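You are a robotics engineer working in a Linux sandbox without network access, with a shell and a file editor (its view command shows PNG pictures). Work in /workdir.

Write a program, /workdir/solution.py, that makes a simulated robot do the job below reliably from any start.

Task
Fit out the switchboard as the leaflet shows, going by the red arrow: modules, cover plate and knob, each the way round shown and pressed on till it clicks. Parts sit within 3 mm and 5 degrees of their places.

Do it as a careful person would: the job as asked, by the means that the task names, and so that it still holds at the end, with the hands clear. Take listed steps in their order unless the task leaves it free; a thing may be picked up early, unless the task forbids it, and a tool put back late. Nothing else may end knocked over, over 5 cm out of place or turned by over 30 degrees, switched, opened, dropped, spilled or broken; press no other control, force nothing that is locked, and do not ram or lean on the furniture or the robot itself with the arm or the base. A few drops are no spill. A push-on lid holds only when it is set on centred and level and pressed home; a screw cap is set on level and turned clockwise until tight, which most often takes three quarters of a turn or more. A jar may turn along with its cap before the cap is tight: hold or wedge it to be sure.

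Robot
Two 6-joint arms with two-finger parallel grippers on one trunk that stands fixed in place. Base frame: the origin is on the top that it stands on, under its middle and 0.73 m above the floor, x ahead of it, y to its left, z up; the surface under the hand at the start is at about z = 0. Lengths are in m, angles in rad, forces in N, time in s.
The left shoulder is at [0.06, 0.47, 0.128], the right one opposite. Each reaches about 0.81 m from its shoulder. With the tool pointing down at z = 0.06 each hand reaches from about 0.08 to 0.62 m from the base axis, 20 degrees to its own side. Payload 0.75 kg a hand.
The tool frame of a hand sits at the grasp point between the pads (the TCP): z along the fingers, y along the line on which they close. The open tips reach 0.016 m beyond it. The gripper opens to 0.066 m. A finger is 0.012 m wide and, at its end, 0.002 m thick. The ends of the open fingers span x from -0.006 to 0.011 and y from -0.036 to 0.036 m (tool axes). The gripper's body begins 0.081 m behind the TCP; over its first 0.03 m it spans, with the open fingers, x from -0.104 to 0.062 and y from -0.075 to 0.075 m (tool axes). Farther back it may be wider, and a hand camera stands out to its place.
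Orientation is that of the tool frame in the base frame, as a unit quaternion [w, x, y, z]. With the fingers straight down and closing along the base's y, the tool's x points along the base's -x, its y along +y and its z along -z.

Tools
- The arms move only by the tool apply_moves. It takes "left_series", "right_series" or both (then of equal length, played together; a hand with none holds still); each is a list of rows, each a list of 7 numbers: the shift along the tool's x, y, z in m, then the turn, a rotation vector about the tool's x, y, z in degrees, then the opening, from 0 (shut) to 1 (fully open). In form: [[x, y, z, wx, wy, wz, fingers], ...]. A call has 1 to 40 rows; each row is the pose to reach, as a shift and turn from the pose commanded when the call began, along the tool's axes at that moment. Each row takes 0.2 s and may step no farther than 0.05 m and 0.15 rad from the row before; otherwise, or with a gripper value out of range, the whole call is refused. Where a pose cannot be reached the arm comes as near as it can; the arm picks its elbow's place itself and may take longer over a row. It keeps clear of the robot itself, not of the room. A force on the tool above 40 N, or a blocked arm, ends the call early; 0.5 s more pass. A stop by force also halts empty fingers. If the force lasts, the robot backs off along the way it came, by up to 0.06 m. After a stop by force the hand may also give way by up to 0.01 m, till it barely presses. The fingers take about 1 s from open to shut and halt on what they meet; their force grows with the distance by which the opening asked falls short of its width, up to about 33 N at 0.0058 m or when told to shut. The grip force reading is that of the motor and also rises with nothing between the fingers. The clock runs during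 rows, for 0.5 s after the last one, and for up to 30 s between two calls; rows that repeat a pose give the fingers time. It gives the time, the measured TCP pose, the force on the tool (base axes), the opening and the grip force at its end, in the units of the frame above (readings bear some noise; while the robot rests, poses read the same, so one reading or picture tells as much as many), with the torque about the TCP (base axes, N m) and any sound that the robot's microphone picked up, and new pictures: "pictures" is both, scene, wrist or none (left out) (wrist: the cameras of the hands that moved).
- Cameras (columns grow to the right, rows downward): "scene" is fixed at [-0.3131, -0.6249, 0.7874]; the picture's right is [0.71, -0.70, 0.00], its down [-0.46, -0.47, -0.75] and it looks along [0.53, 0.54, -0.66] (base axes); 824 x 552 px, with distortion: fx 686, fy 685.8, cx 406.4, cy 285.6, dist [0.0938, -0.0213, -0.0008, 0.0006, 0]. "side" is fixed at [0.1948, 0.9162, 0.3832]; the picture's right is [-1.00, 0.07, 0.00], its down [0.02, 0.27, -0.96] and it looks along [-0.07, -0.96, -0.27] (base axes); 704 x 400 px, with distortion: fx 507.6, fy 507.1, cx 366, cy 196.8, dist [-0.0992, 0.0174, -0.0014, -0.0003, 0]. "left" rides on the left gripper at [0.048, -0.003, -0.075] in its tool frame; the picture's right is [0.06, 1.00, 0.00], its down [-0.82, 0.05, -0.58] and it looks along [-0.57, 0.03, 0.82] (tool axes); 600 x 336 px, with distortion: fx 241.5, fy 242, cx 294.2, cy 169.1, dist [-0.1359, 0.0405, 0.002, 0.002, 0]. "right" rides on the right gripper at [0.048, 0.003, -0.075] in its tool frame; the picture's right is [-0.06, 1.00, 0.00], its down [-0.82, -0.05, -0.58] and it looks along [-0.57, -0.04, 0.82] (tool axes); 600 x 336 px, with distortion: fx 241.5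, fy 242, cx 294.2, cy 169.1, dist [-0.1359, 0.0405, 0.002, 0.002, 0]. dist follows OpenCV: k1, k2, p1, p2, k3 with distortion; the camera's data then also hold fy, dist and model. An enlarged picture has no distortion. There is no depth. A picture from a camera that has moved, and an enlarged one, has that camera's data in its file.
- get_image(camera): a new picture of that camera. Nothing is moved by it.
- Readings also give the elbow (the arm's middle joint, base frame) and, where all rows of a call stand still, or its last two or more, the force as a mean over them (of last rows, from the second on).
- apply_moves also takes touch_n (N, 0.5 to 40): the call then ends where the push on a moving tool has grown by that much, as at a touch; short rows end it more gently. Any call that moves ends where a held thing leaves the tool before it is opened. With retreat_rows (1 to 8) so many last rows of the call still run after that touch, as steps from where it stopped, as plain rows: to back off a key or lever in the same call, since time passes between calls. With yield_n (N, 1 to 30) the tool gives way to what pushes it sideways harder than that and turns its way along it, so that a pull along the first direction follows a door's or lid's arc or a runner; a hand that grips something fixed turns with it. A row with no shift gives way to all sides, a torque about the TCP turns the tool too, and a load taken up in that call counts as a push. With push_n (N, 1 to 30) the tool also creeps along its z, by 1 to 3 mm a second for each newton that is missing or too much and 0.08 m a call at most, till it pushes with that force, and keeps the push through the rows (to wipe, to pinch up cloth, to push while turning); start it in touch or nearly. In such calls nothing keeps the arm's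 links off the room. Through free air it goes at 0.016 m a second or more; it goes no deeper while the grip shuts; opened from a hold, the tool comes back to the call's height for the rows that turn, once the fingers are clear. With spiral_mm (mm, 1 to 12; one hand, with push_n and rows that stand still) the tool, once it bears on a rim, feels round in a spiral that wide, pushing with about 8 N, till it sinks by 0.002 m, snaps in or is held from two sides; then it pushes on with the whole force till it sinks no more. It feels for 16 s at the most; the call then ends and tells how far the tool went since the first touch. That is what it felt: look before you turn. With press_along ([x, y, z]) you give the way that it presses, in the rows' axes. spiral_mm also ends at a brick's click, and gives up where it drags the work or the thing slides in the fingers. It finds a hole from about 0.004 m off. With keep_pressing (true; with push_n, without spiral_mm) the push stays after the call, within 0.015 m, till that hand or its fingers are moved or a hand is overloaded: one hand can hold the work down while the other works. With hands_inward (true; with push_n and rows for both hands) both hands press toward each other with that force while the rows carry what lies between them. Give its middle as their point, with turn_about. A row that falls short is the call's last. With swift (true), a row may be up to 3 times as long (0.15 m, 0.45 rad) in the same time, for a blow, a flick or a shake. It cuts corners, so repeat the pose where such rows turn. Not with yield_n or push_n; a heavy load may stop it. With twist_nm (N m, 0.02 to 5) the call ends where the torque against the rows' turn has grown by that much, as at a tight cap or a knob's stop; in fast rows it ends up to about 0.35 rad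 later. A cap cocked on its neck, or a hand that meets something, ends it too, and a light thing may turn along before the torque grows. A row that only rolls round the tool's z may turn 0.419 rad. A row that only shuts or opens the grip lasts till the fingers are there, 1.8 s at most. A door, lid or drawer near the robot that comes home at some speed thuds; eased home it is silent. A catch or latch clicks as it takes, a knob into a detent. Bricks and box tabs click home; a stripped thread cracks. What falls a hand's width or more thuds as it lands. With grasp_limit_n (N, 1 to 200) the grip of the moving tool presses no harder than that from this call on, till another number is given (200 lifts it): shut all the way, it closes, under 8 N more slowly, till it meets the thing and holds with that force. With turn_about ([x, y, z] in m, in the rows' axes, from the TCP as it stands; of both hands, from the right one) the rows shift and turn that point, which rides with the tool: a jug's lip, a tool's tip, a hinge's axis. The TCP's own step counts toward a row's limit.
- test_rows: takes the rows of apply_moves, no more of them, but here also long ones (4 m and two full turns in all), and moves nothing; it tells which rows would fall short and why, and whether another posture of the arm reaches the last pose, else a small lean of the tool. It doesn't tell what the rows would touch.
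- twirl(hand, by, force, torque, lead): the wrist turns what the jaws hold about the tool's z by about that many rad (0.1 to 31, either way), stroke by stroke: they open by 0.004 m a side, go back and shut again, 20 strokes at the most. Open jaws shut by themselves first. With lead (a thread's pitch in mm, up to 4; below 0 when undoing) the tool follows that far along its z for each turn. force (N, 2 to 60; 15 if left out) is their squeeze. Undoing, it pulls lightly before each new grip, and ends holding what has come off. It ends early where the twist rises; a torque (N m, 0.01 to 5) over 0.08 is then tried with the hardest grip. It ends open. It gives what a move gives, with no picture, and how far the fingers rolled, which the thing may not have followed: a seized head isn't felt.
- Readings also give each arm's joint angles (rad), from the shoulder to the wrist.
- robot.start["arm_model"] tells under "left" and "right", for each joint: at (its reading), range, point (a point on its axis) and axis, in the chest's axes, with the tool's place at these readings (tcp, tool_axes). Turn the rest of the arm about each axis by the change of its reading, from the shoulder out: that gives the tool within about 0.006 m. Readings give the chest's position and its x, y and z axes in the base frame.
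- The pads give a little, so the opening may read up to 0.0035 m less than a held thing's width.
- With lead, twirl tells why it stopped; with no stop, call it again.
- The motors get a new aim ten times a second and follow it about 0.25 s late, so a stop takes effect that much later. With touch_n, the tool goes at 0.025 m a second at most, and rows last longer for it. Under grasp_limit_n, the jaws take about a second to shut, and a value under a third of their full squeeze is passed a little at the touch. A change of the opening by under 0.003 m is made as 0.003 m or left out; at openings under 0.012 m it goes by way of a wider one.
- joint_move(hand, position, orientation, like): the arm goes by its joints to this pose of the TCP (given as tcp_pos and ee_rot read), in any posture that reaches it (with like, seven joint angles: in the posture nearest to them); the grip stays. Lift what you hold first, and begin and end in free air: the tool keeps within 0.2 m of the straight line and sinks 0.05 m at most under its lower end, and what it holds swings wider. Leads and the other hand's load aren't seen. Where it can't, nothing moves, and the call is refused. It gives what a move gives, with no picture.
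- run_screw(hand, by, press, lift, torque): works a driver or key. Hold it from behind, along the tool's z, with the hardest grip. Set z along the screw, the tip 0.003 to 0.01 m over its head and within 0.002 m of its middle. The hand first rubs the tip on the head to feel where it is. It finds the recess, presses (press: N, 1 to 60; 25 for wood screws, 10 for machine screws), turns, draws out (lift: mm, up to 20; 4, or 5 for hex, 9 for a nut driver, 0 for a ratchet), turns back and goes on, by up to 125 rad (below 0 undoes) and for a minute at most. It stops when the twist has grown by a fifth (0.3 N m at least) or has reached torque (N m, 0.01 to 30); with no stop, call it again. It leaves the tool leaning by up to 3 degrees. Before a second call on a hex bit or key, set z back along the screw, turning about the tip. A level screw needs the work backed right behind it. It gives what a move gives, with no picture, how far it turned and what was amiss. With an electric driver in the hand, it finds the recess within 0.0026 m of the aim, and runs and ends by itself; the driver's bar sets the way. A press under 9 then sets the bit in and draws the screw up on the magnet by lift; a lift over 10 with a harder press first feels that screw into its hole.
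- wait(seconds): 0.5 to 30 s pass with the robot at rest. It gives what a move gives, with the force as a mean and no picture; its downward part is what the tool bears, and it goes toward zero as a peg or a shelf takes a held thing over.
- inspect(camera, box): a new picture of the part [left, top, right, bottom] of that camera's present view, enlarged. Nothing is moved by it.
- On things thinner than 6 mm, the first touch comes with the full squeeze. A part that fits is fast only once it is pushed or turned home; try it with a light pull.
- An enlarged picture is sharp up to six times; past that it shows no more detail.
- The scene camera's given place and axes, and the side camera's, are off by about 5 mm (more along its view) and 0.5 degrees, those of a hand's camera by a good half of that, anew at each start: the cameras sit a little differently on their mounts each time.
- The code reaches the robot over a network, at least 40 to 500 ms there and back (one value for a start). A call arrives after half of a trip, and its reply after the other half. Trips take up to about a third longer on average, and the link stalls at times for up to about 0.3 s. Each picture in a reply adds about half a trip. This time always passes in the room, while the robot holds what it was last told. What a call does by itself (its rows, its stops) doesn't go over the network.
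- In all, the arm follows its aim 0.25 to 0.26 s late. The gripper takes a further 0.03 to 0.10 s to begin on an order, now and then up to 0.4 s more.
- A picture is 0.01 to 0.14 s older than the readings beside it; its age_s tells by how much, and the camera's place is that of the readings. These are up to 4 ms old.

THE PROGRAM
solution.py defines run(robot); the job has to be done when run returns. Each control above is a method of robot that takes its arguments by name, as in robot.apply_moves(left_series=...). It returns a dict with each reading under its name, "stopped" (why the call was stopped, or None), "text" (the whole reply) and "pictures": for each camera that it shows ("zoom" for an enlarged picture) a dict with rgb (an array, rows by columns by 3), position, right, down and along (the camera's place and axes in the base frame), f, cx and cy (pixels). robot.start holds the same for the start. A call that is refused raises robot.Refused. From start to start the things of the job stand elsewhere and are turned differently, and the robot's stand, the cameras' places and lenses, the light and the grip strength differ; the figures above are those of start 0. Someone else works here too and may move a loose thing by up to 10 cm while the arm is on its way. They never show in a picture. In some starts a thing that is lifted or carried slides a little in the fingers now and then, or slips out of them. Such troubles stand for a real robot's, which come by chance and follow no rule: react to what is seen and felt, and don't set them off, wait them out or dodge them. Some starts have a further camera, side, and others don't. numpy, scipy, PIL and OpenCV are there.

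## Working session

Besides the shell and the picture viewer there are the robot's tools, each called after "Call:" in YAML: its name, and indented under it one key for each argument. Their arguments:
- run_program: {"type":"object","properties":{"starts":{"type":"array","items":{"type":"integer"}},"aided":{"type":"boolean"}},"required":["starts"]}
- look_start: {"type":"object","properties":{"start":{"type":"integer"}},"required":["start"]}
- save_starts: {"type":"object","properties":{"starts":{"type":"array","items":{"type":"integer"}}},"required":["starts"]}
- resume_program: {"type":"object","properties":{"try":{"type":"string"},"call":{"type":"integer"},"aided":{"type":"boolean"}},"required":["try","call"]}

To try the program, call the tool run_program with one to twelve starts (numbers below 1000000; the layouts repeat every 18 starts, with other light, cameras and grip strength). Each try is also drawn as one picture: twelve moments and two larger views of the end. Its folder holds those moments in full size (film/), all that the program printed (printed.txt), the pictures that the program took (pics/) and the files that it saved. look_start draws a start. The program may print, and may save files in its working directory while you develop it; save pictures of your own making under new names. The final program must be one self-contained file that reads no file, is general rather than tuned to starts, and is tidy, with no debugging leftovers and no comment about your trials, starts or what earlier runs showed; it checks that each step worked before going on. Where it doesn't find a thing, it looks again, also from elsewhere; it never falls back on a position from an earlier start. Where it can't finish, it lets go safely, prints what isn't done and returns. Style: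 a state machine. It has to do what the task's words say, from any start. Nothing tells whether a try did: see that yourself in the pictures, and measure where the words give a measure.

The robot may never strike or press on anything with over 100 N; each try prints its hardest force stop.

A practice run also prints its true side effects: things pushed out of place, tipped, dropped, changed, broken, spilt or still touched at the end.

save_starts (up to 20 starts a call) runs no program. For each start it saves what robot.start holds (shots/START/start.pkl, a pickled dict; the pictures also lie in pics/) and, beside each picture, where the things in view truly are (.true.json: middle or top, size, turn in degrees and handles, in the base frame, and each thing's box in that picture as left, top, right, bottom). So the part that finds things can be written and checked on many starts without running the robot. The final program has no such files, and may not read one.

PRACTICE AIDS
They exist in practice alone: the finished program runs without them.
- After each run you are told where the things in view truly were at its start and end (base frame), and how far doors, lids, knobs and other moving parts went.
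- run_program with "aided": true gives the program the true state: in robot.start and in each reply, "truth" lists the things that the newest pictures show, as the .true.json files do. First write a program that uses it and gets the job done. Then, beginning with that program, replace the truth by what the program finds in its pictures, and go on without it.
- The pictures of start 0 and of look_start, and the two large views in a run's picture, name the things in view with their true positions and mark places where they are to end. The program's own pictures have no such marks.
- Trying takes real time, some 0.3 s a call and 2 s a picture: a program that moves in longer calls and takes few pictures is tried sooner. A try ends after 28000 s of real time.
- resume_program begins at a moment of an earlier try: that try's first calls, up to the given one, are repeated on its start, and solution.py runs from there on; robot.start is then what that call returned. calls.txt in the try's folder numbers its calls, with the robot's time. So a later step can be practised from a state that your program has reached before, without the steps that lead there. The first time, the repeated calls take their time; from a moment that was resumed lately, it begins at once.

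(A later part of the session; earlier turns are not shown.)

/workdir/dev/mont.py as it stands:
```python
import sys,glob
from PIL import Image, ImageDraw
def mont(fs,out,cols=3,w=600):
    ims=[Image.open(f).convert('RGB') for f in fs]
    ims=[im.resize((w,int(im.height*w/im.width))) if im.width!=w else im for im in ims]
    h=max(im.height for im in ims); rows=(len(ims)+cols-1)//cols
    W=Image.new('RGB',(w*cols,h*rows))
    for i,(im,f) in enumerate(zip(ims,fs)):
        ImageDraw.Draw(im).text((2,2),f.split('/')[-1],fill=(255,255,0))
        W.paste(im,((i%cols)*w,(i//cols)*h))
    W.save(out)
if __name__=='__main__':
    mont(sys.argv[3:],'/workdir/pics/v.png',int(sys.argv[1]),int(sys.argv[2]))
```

Call:
run_program:
  starts: [9,1,4,7,14,10]
  aided: true

```text
start 9: the program ran to its end; ended at 1498 s after 878 calls; force stops 0; side effects: none; picture: runs/026_start9/film.png
truly, at the start (base frame, m): switchboard base middle [0.184, 0.005, 0.032], turned -90.0 degrees; white switch module middle [0.341, 0.196, 0.016], turned 140.0 degrees; white switch module middle [0.314, 0.245, 0.021], turned -90.0 degrees; white switch module middle [0.229, 0.185, 0.021], turned -90.0 degrees; white switch module middle [0.229, 0.245, 0.021], turned -90.0 degrees; red indicator module middle [0.314, 0.305, 0.021], turned -90.0 degrees; grey blank module middle [0.229, 0.305, 0.019], turned -90.0 degrees; white socket module middle [0.139, 0.26, 0.019], turned -90.0 degrees; black charger module middle [0.109, -0.18, 0.019], turned -90.0 degrees; cream regulator module middle [0.139, 0.18, 0.025], turned -90.0 degrees; gold cover plate middle [0.264, -0.245, 0.021], turned -90.0 degrees; black regulator knob middle [0.008, -0.239, 0.008], turned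 46.0 degrees
truly, at the end (base frame, m): switchboard base middle [0.184, 0.005, 0.032], turned -90.0 degrees; white switch module middle [0.221, -0.007, 0.059], turned -90.0 degrees; white switch module middle [0.221, 0.016, 0.059], turned -89.0 degrees; white switch module middle [0.221, 0.061, 0.059], turned -88.0 degrees; white switch module middle [0.221, 0.039, 0.059], turned -89.0 degrees; red indicator module middle [0.147, 0.061, 0.059], turned -90.0 degrees; grey blank module middle [0.147, -0.052, 0.057], turned -89.0 degrees; white socket module middle [0.147, 0.027, 0.057], turned -89.0 degrees; black charger module middle [0.147, -0.018, 0.057], turned -90.0 degrees; cream regulator module middle [0.221, -0.041, 0.063], turned -90.0 degrees; gold cover plate middle [0.201, -0.038, 0.079], turned -91.0 degrees; black regulator knob middle [0.008, -0.239, 0.008], turned 46.0 degrees
real 1129 s left 2 {'heard': 9, 'snap': 9} ['blank:a pose is out of reach', 'plate:test drop', 'plate:there is no way to take the plate', 'plate:there is no way to take the plate', 'plate:there is no way to take the plate', 'plate:there is no way to take the plate', 'plate:there is no way to take the plate']

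start 1: the program ran to its end; ended at 1219 s after 847 calls; force stops 0; side effects: none; picture: runs/026_start1/film.png
truly, at the start (base frame, m): switchboard base middle [0.185, 0.004, 0.032], turned -89.0 degrees; white switch module middle [0.337, 0.11, 0.015], turned 167.0 degrees; white switch module middle [0.312, 0.246, 0.021], turned -89.0 degrees; white switch module middle [0.228, 0.184, 0.021], turned -89.0 degrees; white switch module middle [0.227, 0.244, 0.021], turned -89.0 degrees; red indicator module middle [0.311, 0.306, 0.021], turned -89.0 degrees; grey blank module middle [0.226, 0.304, 0.019], turned -89.0 degrees; white socket module middle [0.137, 0.258, 0.019], turned -89.0 degrees; black charger module middle [0.112, -0.182, 0.019], turned -89.0 degrees; cream regulator module middle [0.138, 0.178, 0.025], turned -89.0 degrees; gold cover plate middle [0.268, -0.245, 0.021], turned -89.0 degrees; black regulator knob middle [0.148, -0.326, 0.012], turned -7.0 degrees
truly, at the end (base frame, m): switchboard base middle [0.185, 0.004, 0.032], turned -89.0 degrees; white switch module middle [0.222, -0.007, 0.059], turned -89.0 degrees; white switch module middle [0.222, 0.015, 0.059], turned -90.0 degrees; white switch module middle [0.221, 0.061, 0.059], turned -90.0 degrees; white switch module middle [0.222, 0.038, 0.059], turned -89.0 degrees; red indicator module middle [0.147, 0.06, 0.059], turned -90.0 degrees; grey blank module middle [0.226, 0.304, 0.019], turned -89.0 degrees; white socket module middle [0.148, 0.026, 0.057], turned -89.0 degrees; black charger module middle [0.148, -0.019, 0.057], turned -89.0 degrees; cream regulator module middle [0.223, -0.041, 0.063], turned -90.0 degrees; gold cover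 plate middle [0.268, -0.245, 0.021], turned -89.0 degrees; black regulator knob middle [0.148, -0.326, 0.012], turned -7.0 degrees
real 1078 s left 3 {'heard': 8, 'snap': 8} ['blank:there is no way to take the blank', 'blank:there is no way to take the blank', 'blank:there is no way to take the blank', 'blank:there is no way to take the blank', 'blank:there is no way to take the blank', 'blank:there is no way to take the blank', 'blank:there is no way to take the blank', 'blank:there is no way to take the blank', 'blank:there is no way to take the blank', 'blank:there is no way to take the blank', 'blank:there is no way to take the blank']

start 4: the program ran to its end; ended at 1434 s after 1130 calls; force stops 0; side effects: none; picture: runs/026_start4/film.png
truly, at the start (base frame, m): switchboard base middle [0.184, 0.005, 0.032], turned -90.0 degrees; white switch module middle [0.348, 0.168, 0.016], turned -175.0 degrees; white switch module middle [0.314, 0.245, 0.021], turned -90.0 degrees; white switch module middle [0.229, 0.185, 0.021], turned -90.0 degrees; white switch module middle [0.229, 0.245, 0.021], turned -90.0 degrees; red indicator module middle [0.314, 0.305, 0.021], turned -90.0 degrees; grey blank module middle [0.229, 0.305, 0.019], turned -90.0 degrees; white socket module middle [0.139, 0.26, 0.019], turned -90.0 degrees; black charger module middle [0.109, -0.18, 0.019], turned -90.0 degrees; cream regulator module middle [0.139, 0.18, 0.025], turned -90.0 degrees; gold cover plate middle [0.264, -0.245, 0.021], turned -90.0 degrees; black regulator knob middle [0.081, -0.328, 0.012], turned -54.0 degrees; switchboard leaflet middle [0.481, 0.0, 0.133], turned -90.0 degrees
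truly, at the end (base frame, m): switchboard base middle [0.184, 0.005, 0.032], turned -90.0 degrees; white switch module middle [0.221, -0.006, 0.059], turned -90.0 degrees; white switch module middle [0.221, 0.016, 0.059], turned -91.0 degrees; white switch module middle [0.221, 0.062, 0.059], turned -90.0 degrees; white switch module middle [0.221, 0.039, 0.059], turned -90.0 degrees; red indicator module middle [0.147, 0.062, 0.059], turned -91.0 degrees; grey blank module middle [0.147, -0.051, 0.057], turned -92.0 degrees; white socket module middle [0.147, 0.028, 0.057], turned -91.0 degrees; black charger module middle [0.147, -0.017, 0.057], turned -91.0 degrees; cream regulator module middle [0.221, -0.04, 0.063], turned -90.0 degrees; gold cover plate middle [0.184, 0.005, 0.065], turned -90.0 degrees; black regulator knob middle [0.221, -0.04, 0.08], turned -90.0 degrees
real 1181 s left 0 {'heard': 12, 'snap': 11, 'thud': 1} ['plate:test drop', 'knob:test drop']

start 7: the program ran to its end; ended at 1345 s after 840 calls; force stops 0; side effects: none; picture: runs/026_start7/film.png
truly, at the start (base frame, m): switchboard base middle [0.184, 0.005, 0.032], turned -90.0 degrees; white switch module middle [0.332, 0.097, 0.015], turned 140.0 degrees; white switch module middle [0.314, 0.245, 0.021], turned -90.0 degrees; white switch module middle [0.229, 0.185, 0.021], turned -90.0 degrees; white switch module middle [0.229, 0.245, 0.021], turned -90.0 degrees; red indicator module middle [0.314, 0.305, 0.021], turned -90.0 degrees; grey blank module middle [0.229, 0.305, 0.019], turned -90.0 degrees; white socket module middle [0.139, 0.26, 0.019], turned -90.0 degrees; black charger module middle [0.109, -0.18, 0.019], turned -90.0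 degrees; cream regulator module middle [0.139, 0.18, 0.025], turned -90.0 degrees; gold cover plate middle [0.264, -0.245, 0.021], turned -90.0 degrees; black regulator knob middle [0.109, -0.265, 0.012], turned -90.0 degrees
truly, at the end (base frame, m): switchboard base middle [0.184, 0.005, 0.032], turned -90.0 degrees; white switch module middle [0.221, -0.006, 0.059], turned -90.0 degrees; white switch module middle [0.221, 0.016, 0.059], turned -89.0 degrees; white switch module middle [0.221, 0.061, 0.059], turned -89.0 degrees; white switch module middle [0.221, 0.039, 0.059], turned -90.0 degrees; red indicator module middle [0.147, 0.061, 0.059], turned -91.0 degrees; grey blank module middle [0.147, -0.052, 0.057], turned -90.0 degrees; white socket module middle [0.147, 0.028, 0.057], turned -89.0 degrees; black charger module middle [0.147, -0.018, 0.057], turned -90.0 degrees; cream regulator module middle [0.221, -0.04, 0.063], turned -90.0 degrees; gold cover plate middle [0.184, 0.005, 0.065], turned -90.0 degrees; black regulator knob middle [0.221, -0.04, 0.08], turned -92.0 degrees
real 1021 s left 0 {'heard': 11, 'snap': 11} ['plate:test drop', 'knob:test drop']

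start 14: the program ran to its end; ended at 2031 s after 1358 calls; force stops 0; side effects: none; picture: runs/026_start14/film.png
truly, at the start (base frame, m): switchboard base middle [0.184, 0.005, 0.032], turned -90.0 degrees; white switch module middle [0.314, 0.185, 0.021], turned -90.0 degrees; white switch module middle [0.314, 0.245, 0.021], turned -90.0 degrees; white switch module middle [0.229, 0.185, 0.021], turned -90.0 degrees; white switch module middle [0.229, 0.245, 0.021], turned -90.0 degrees; red indicator module middle [0.314, 0.305, 0.021], turned -90.0 degrees; grey blank module middle [0.229, 0.305, 0.019], turned -90.0 degrees; white socket module middle [0.139, 0.26, 0.019], turned -90.0 degrees; black charger module middle [0.109, -0.18, 0.019], turned -90.0 degrees; cream regulator module middle [0.004, 0.181, 0.021], turned -148.0 degrees; gold cover plate middle [0.264, -0.245, 0.021], turned -90.0 degrees; black regulator knob middle [0.015, -0.313, 0.008], turned 146.0 degrees
truly, at the end (base frame, m): switchboard base middle [0.184, 0.005, 0.032], turned -90.0 degrees; white switch module middle [0.221, 0.039, 0.059], turned -90.0 degrees; white switch module middle [0.221, -0.007, 0.059], turned -90.0 degrees; white switch module middle [0.221, 0.061, 0.059], turned -90.0 degrees; white switch module middle [0.221, 0.016, 0.059], turned -90.0 degrees; red indicator module middle [0.147, 0.061, 0.059], turned -90.0 degrees; grey blank module middle [0.147, -0.052, 0.057], turned -90.0 degrees; white socket module middle [0.147, 0.027, 0.057], turned -90.0 degrees; black charger module middle [0.147, -0.018, 0.057], turned -89.0 degrees; cream regulator module middle [0.221, -0.04, 0.063], turned -90.0 degrees; gold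 cover plate middle [0.184, 0.005, 0.065], turned -90.0 degrees; black regulator knob middle [0.221, -0.04, 0.08], turned -90.0 degrees
real 1855 s left 0 {'heard': 12, 'snap': 11, 'thud': 1} ['blank:a pose is out of reach', 'blank:a pose is out of reach', 'plate:test drop', 'knob:test drop', 'knob:a pose is out of reach', 'knob:the knob is not seen in the finger']

start 10: the program ran to its end; ended at 1193 s after 891 calls; force stops 1, the hardest at 40 N; side effects: none; picture: runs/026_start10/film.png
truly, at the start (base frame, m): switchboard base middle [0.184, 0.005, 0.032], turned -90.0 degrees; white switch module middle [0.336, 0.162, 0.015], turned -99.0 degrees; white switch module middle [0.314, 0.245, 0.021], turned -90.0 degrees; white switch module middle [0.229, 0.185, 0.021], turned -90.0 degrees; white switch module middle [0.229, 0.245, 0.021], turned -90.0 degrees; red indicator module middle [0.314, 0.305, 0.021], turned -90.0 degrees; grey blank module middle [0.229, 0.305, 0.019], turned -90.0 degrees; white socket module middle [0.139, 0.26, 0.019], turned -90.0 degrees; black charger module middle [0.109, -0.18, 0.019], turned -90.0 degrees; cream regulator module middle [0.139, 0.18, 0.025], turned -90.0 degrees; gold cover plate middle [0.264, -0.245, 0.021], turned -90.0 degrees; black regulator knob middle [0.109, -0.265, 0.012], turned -90.0 degrees
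truly, at the end (base frame, m): switchboard base middle [0.184, 0.005, 0.032], turned -90.0 degrees; white switch module middle [0.221, -0.006, 0.059], turned -90.0 degrees; white switch module middle [0.221, 0.016, 0.059], turned -90.0 degrees; white switch module middle [0.221, 0.061, 0.059], turned -90.0 degrees; white switch module middle [0.221, 0.039, 0.059], turned -90.0 degrees; red indicator module middle [0.147, 0.061, 0.059], turned -90.0 degrees; grey blank module middle [0.147, -0.052, 0.057], turned 89.0 degrees; white socket module middle [0.147, 0.028, 0.057], turned -90.0 degrees; black charger module middle [0.147, -0.018, 0.057], turned -89.0 degrees; cream regulator module middle [0.221, -0.04, 0.063], turned -90.0 degrees; gold cover plate middle [0.184, 0.005, 0.065], turned -90.0 degrees; black regulator knob middle [0.221, -0.04, 0.08], turned -90.0 degrees
real 974 s left 0 {'heard': 11, 'snap': 11} ['switch:stopped in row 5 (left hand): the ', 'blank:a pose is out of reach', 'plate:test drop', 'knob:test drop']
```

```bash
cd /workdir; awk '/^approach blank/{p=1} p' runs/026_start1/trace.txt | head -14 | cut -c1-150; for s in 9 14 10; do echo == $s; grep -B14 -m1 'TROUBLE a pose' runs/026_start$s/trace.txt | cut -c1-150; done; echo; grep -B12 -A3 -m1 'TROUBLE stopped' runs/026_start10/trace.txt | cut -c1-250
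```

```text
approach blank call 692 t 921
   plan right 0.1s seat w45/58 z[0.5 0.01 -0.87] x[-0.9 -0.0 -0.5]
   blocked by robot
   search 129 blank [393.0 -109.0 -16.0] p1 n8 1s 
   search 130 blank [393.0 -109.0 -16.0] p1 n8 1s 0.64 [408.3 -103.2 -12.4] y180 t166
approach blank call 702 t 941
   plan right 0.2s None
   plan left 0.1s None
   search 131 blank [406.0 -101.0 -18.0] p1 n8 1s 
   search 132 blank [406.0 -101.0 -18.0] p1 n8 1s 0.67 [411.4 -150.0 -27.3] y-89 t179
approach blank call 711 t 951
   plan right 0.1s None
   plan left 0.0s None
   search 133 blank [411.0 -150.0 -28.0] p1 n8 1s 
== 9
   settle [1.8 -0.2 1.3] [-0.0 -1.0 2.0]
   see 110 blank q0.81 v1.00 [0.2 -0.6 0.4] [0.3 0.1 -0.0]
   settle [0.2 -0.4 -0.4] [1.0 -1.0 3.0]
   grip 0.0 44.1
   see 111 blank q0.82 v0.84 [0.2 -0.2 0.4] [0.4 2.0 -0.4]
insert blank call 602 t 704
   see 112 blank q0.74 v0.84 [0.1 0.0 0.0] [0.3 0.2 -0.1]
   see 113 blank q0.68 v0.82 [-1.6 3.2 5.1] [-8.2 -0.7 0.1]
   see 114 blank q0.75 v0.80 [-1.2 0.9 1.2] [-5.1 -1.8 0.7]
   see 115 blank q0.61 v0.78 [-1.9 4.0 6.6] [-6.3 0.2 -0.5]
   see 116 blank q0.75 v0.80 [-1.2 -0.5 1.5] [2.8 -1.7 1.1]
   see 117 blank q0.59 v0.75 [0.1 -1.2 1.3] [-1.2 -0.3 -1.9]
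   see 118 blank q0.81 v0.72 [0.0 -7.1 -3.4] [0.2 0.6 -0.4]
   see 119 base q0.80 v0.31 [-1.1 0.4 -0.7] [-0.1 -0.2 0.5]
TROUBLE a pose is out of reach ['insert:1673', 'descend:787', 'lead:781', 'reach:727']
== 14
   settle [1.2 0.2 -0.4] [3.0 -4.0 -0.0]
   see 107 blank q0.74 v1.00 [1.0 0.6 1.8] [3.3 0.2 0.1]
   settle [0.3 0.5 0.3] [-2.0 3.0 1.0]
   grip 0.0 43.9
   see 108 blank q0.82 v0.85 [-0.0 0.7 -0.7] [-1.5 -0.1 0.5]
insert blank call 626 t 904
   see 109 blank q0.70 v0.85 [-0.2 -0.1 -0.5] [0.3 -0.5 0.1]
   see 110 blank q0.59 v0.82 [0.0 0.4 0.6] [2.1 -1.6 0.4]
   see 111 blank q0.74 v0.82 [-0.5 0.7 1.3] [-2.9 -1.7 0.5]
   see 112 blank q0.59 v0.82 [0.1 1.7 0.8] [-5.7 -1.5 0.4]
   see 113 blank q0.73 v0.82 [-0.6 -0.5 1.7] [4.9 -1.8 0.6]
   see 114 blank q0.56 v0.82 [0.1 3.2 1.3] [-15.0 -1.5 0.4]
   see 115 blank q0.77 v0.71 [-0.4 -0.2 3.7] [-0.0 -1.8 0.4]
   see 116 base q0.75 v0.32 [2.3 -0.3 0.2] [-0.2 -0.0 -0.5]
TROUBLE a pose is out of reach ['insert:1673', 'descend:787', 'lead:781', 'reach:727']
== 10
grasp blank call 604 t 627
   plan left 0.5s seat w45/58 z[0.0 0.0 -1.0] x[-0.0 1.0 0.0]
   settle [1.3 0.3 -0.1] [3.0 -3.0 -1.0]
   see 105 blank q0.70 v1.00 [-0.1 4.3 -0.0] [-4.7 -0.6 0.4]
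   settle [1.6 0.6 0.7] [4.0 -4.0 0.0]
   see 106 blank q0.73 v1.00 [1.7 -0.0 0.3] [4.0 0.9 0.1]
   settle [-0.4 -0.2 0.3] [-3.0 2.0 -1.0]
   grip 0.0 43.9
   see 107 blank q0.82 v0.85 [-0.1 2.2 -0.3] [-1.9 -0.9 0.0]
insert blank call 615 t 635
   see 108 blank q0.73 v0.85 [0.5 0.8 2.6] [-0.1 0.1 -0.2]
   see 109 blank q0.72 v0.85 [0.5 2.3 2.4] [-7.9 0.1 0.0]
   see 110 blank q0.80 v0.82 [0.4 2.0 5.0] [-3.8 -1.9 0.3]
   see 111 base q0.79 v0.34 [3.0 -0.5 0.3] [0.0 0.1 -1.0]
TROUBLE a pose is out of reach ['insert:1673', 'descend:787', 'lead:781', 'reach:727']

   plan left 0.8s bench [360.2 439.9 29.0] y120 t0 w45/58 z[-0.08 -0.49 -0.87] x[-0.1 -0.9 0.5]
   settle [1.1 0.3 -0.6] [2.0 -1.0 -1.0]
   see 49 switch q0.74 v1.00 [8.2 -1.2 5.0] [-1.0 1.4 0.5]
   settle [0.0 -0.1 2.0] [-4.0 3.0 1.0]
   see 50 switch q0.75 v1.00 [0.4 0.7 0.3] [-0.0 -0.7 0.2]
   settle [0.3 -0.6 0.4] [-4.0 2.0 -1.0]
   grip 0.0 43.9
   see 51 switch q0.96 v0.72 [0.1 3.0 -1.2] [0.6 0.9 0.7]
set_down switch call 267 t 287
   see 52 switch q0.95 v0.71 [-0.6 0.4 0.0] [0.3 0.4 -0.7]
   settle [2.1 -0.1 2.5] [0.0 1.0 17.0]
   ! ['stopped in row 5 (left hand): the force on the tool passed its limit at 40 N (the readings are from after the stop); the commanded pose is now the m
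TROUBLE stopped in row 5 (left hand): the force on the tool passed its limit at 40 N (the readings are from after the stop); the commanded pose is now the measured one ['set_down:1647', 'go:766']
   truth [347.0 437.0 17.0] y118 t1 [221.0 16.0 59.0] y-90 t0 [221.0 62.0 59.0] y-90 t0 [221.0 39.0 59.0] y-90 t0
recover switch call 277 t 301
set_down switch call 279 t 303
```

```bash
cd /workdir; awk '/DROP plate/{p=1} p' runs/026_start9/trace.txt | head -22 | cut -c1-190; grep -E 'search.* blank' runs/026_start1/trace.txt | head -5 | cut -c1-150; cd runs/026_start1; ls d*blank* | head -4; python3 ../../dev/mont.py 3 560 $(ls d*search_indicator* | head -1) $(ls d*search_blank* | head -3) $(ls ../026_start9/d*search_plate* | tail -2)
```

```text
   DROP plate [38.4 25.3 80.1] y0 t1
TROUBLE test drop ['insert:1670', 'travel:1313', 'go:766']
   truth [201.0 -38.0 79.0] y-91 t4
recover plate call 774 t 936
   grip 66.0 66.1
lose plate call 777 t 939
   see 144 base q0.48 v0.58 [2.0 -1.2 -1.0] [0.3 -0.5 0.6]
   see 145 base q0.48 v0.57 [0.5 0.3 -0.3] [0.4 -0.3 0.4]
   see 146 base q0.46 v0.59 [0.0 -0.4 -0.2] [-0.1 0.0 0.4]
   truth [201.0 -38.0 79.0] y-91 t4
   search 147 plate [215.0 -27.0 57.0] p1 n13 1s 0.92 [208.0 -33.1 81.2] y-91 t4 | 0.81 [215.2 -21.5 70.5] y-92 t3
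approach plate call 793 t 972
   plan right 0.1s None
   plan left 0.1s None
grasp plate call 793 t 972
   plan right 0.1s None
TROUBLE there is no way to take the plate ['grasp:1600']
   truth [201.0 -38.0 79.0] y-91 t4
recover plate call 794 t 974
   grip 66.0 66.1
lose plate call 797 t 977
   blocked by robot
   search 124 blank [192.0 8.0 58.0] p4 n46 12s 
   search 124 blank [191.0 68.0 58.0] p4 n46 12s 
   search 124 blank [193.0 -52.0 58.0] p4 n46 10s 
   search 124 blank [313.0 -49.0 17.0] p4 n46 10s 
   search 124 blank [71.0 65.0 17.0] p4 n46 11s 
d125_search_blank.jpg
d126_search_blank.jpg
d127_search_blank.jpg
d128_search_blank.jpg
```

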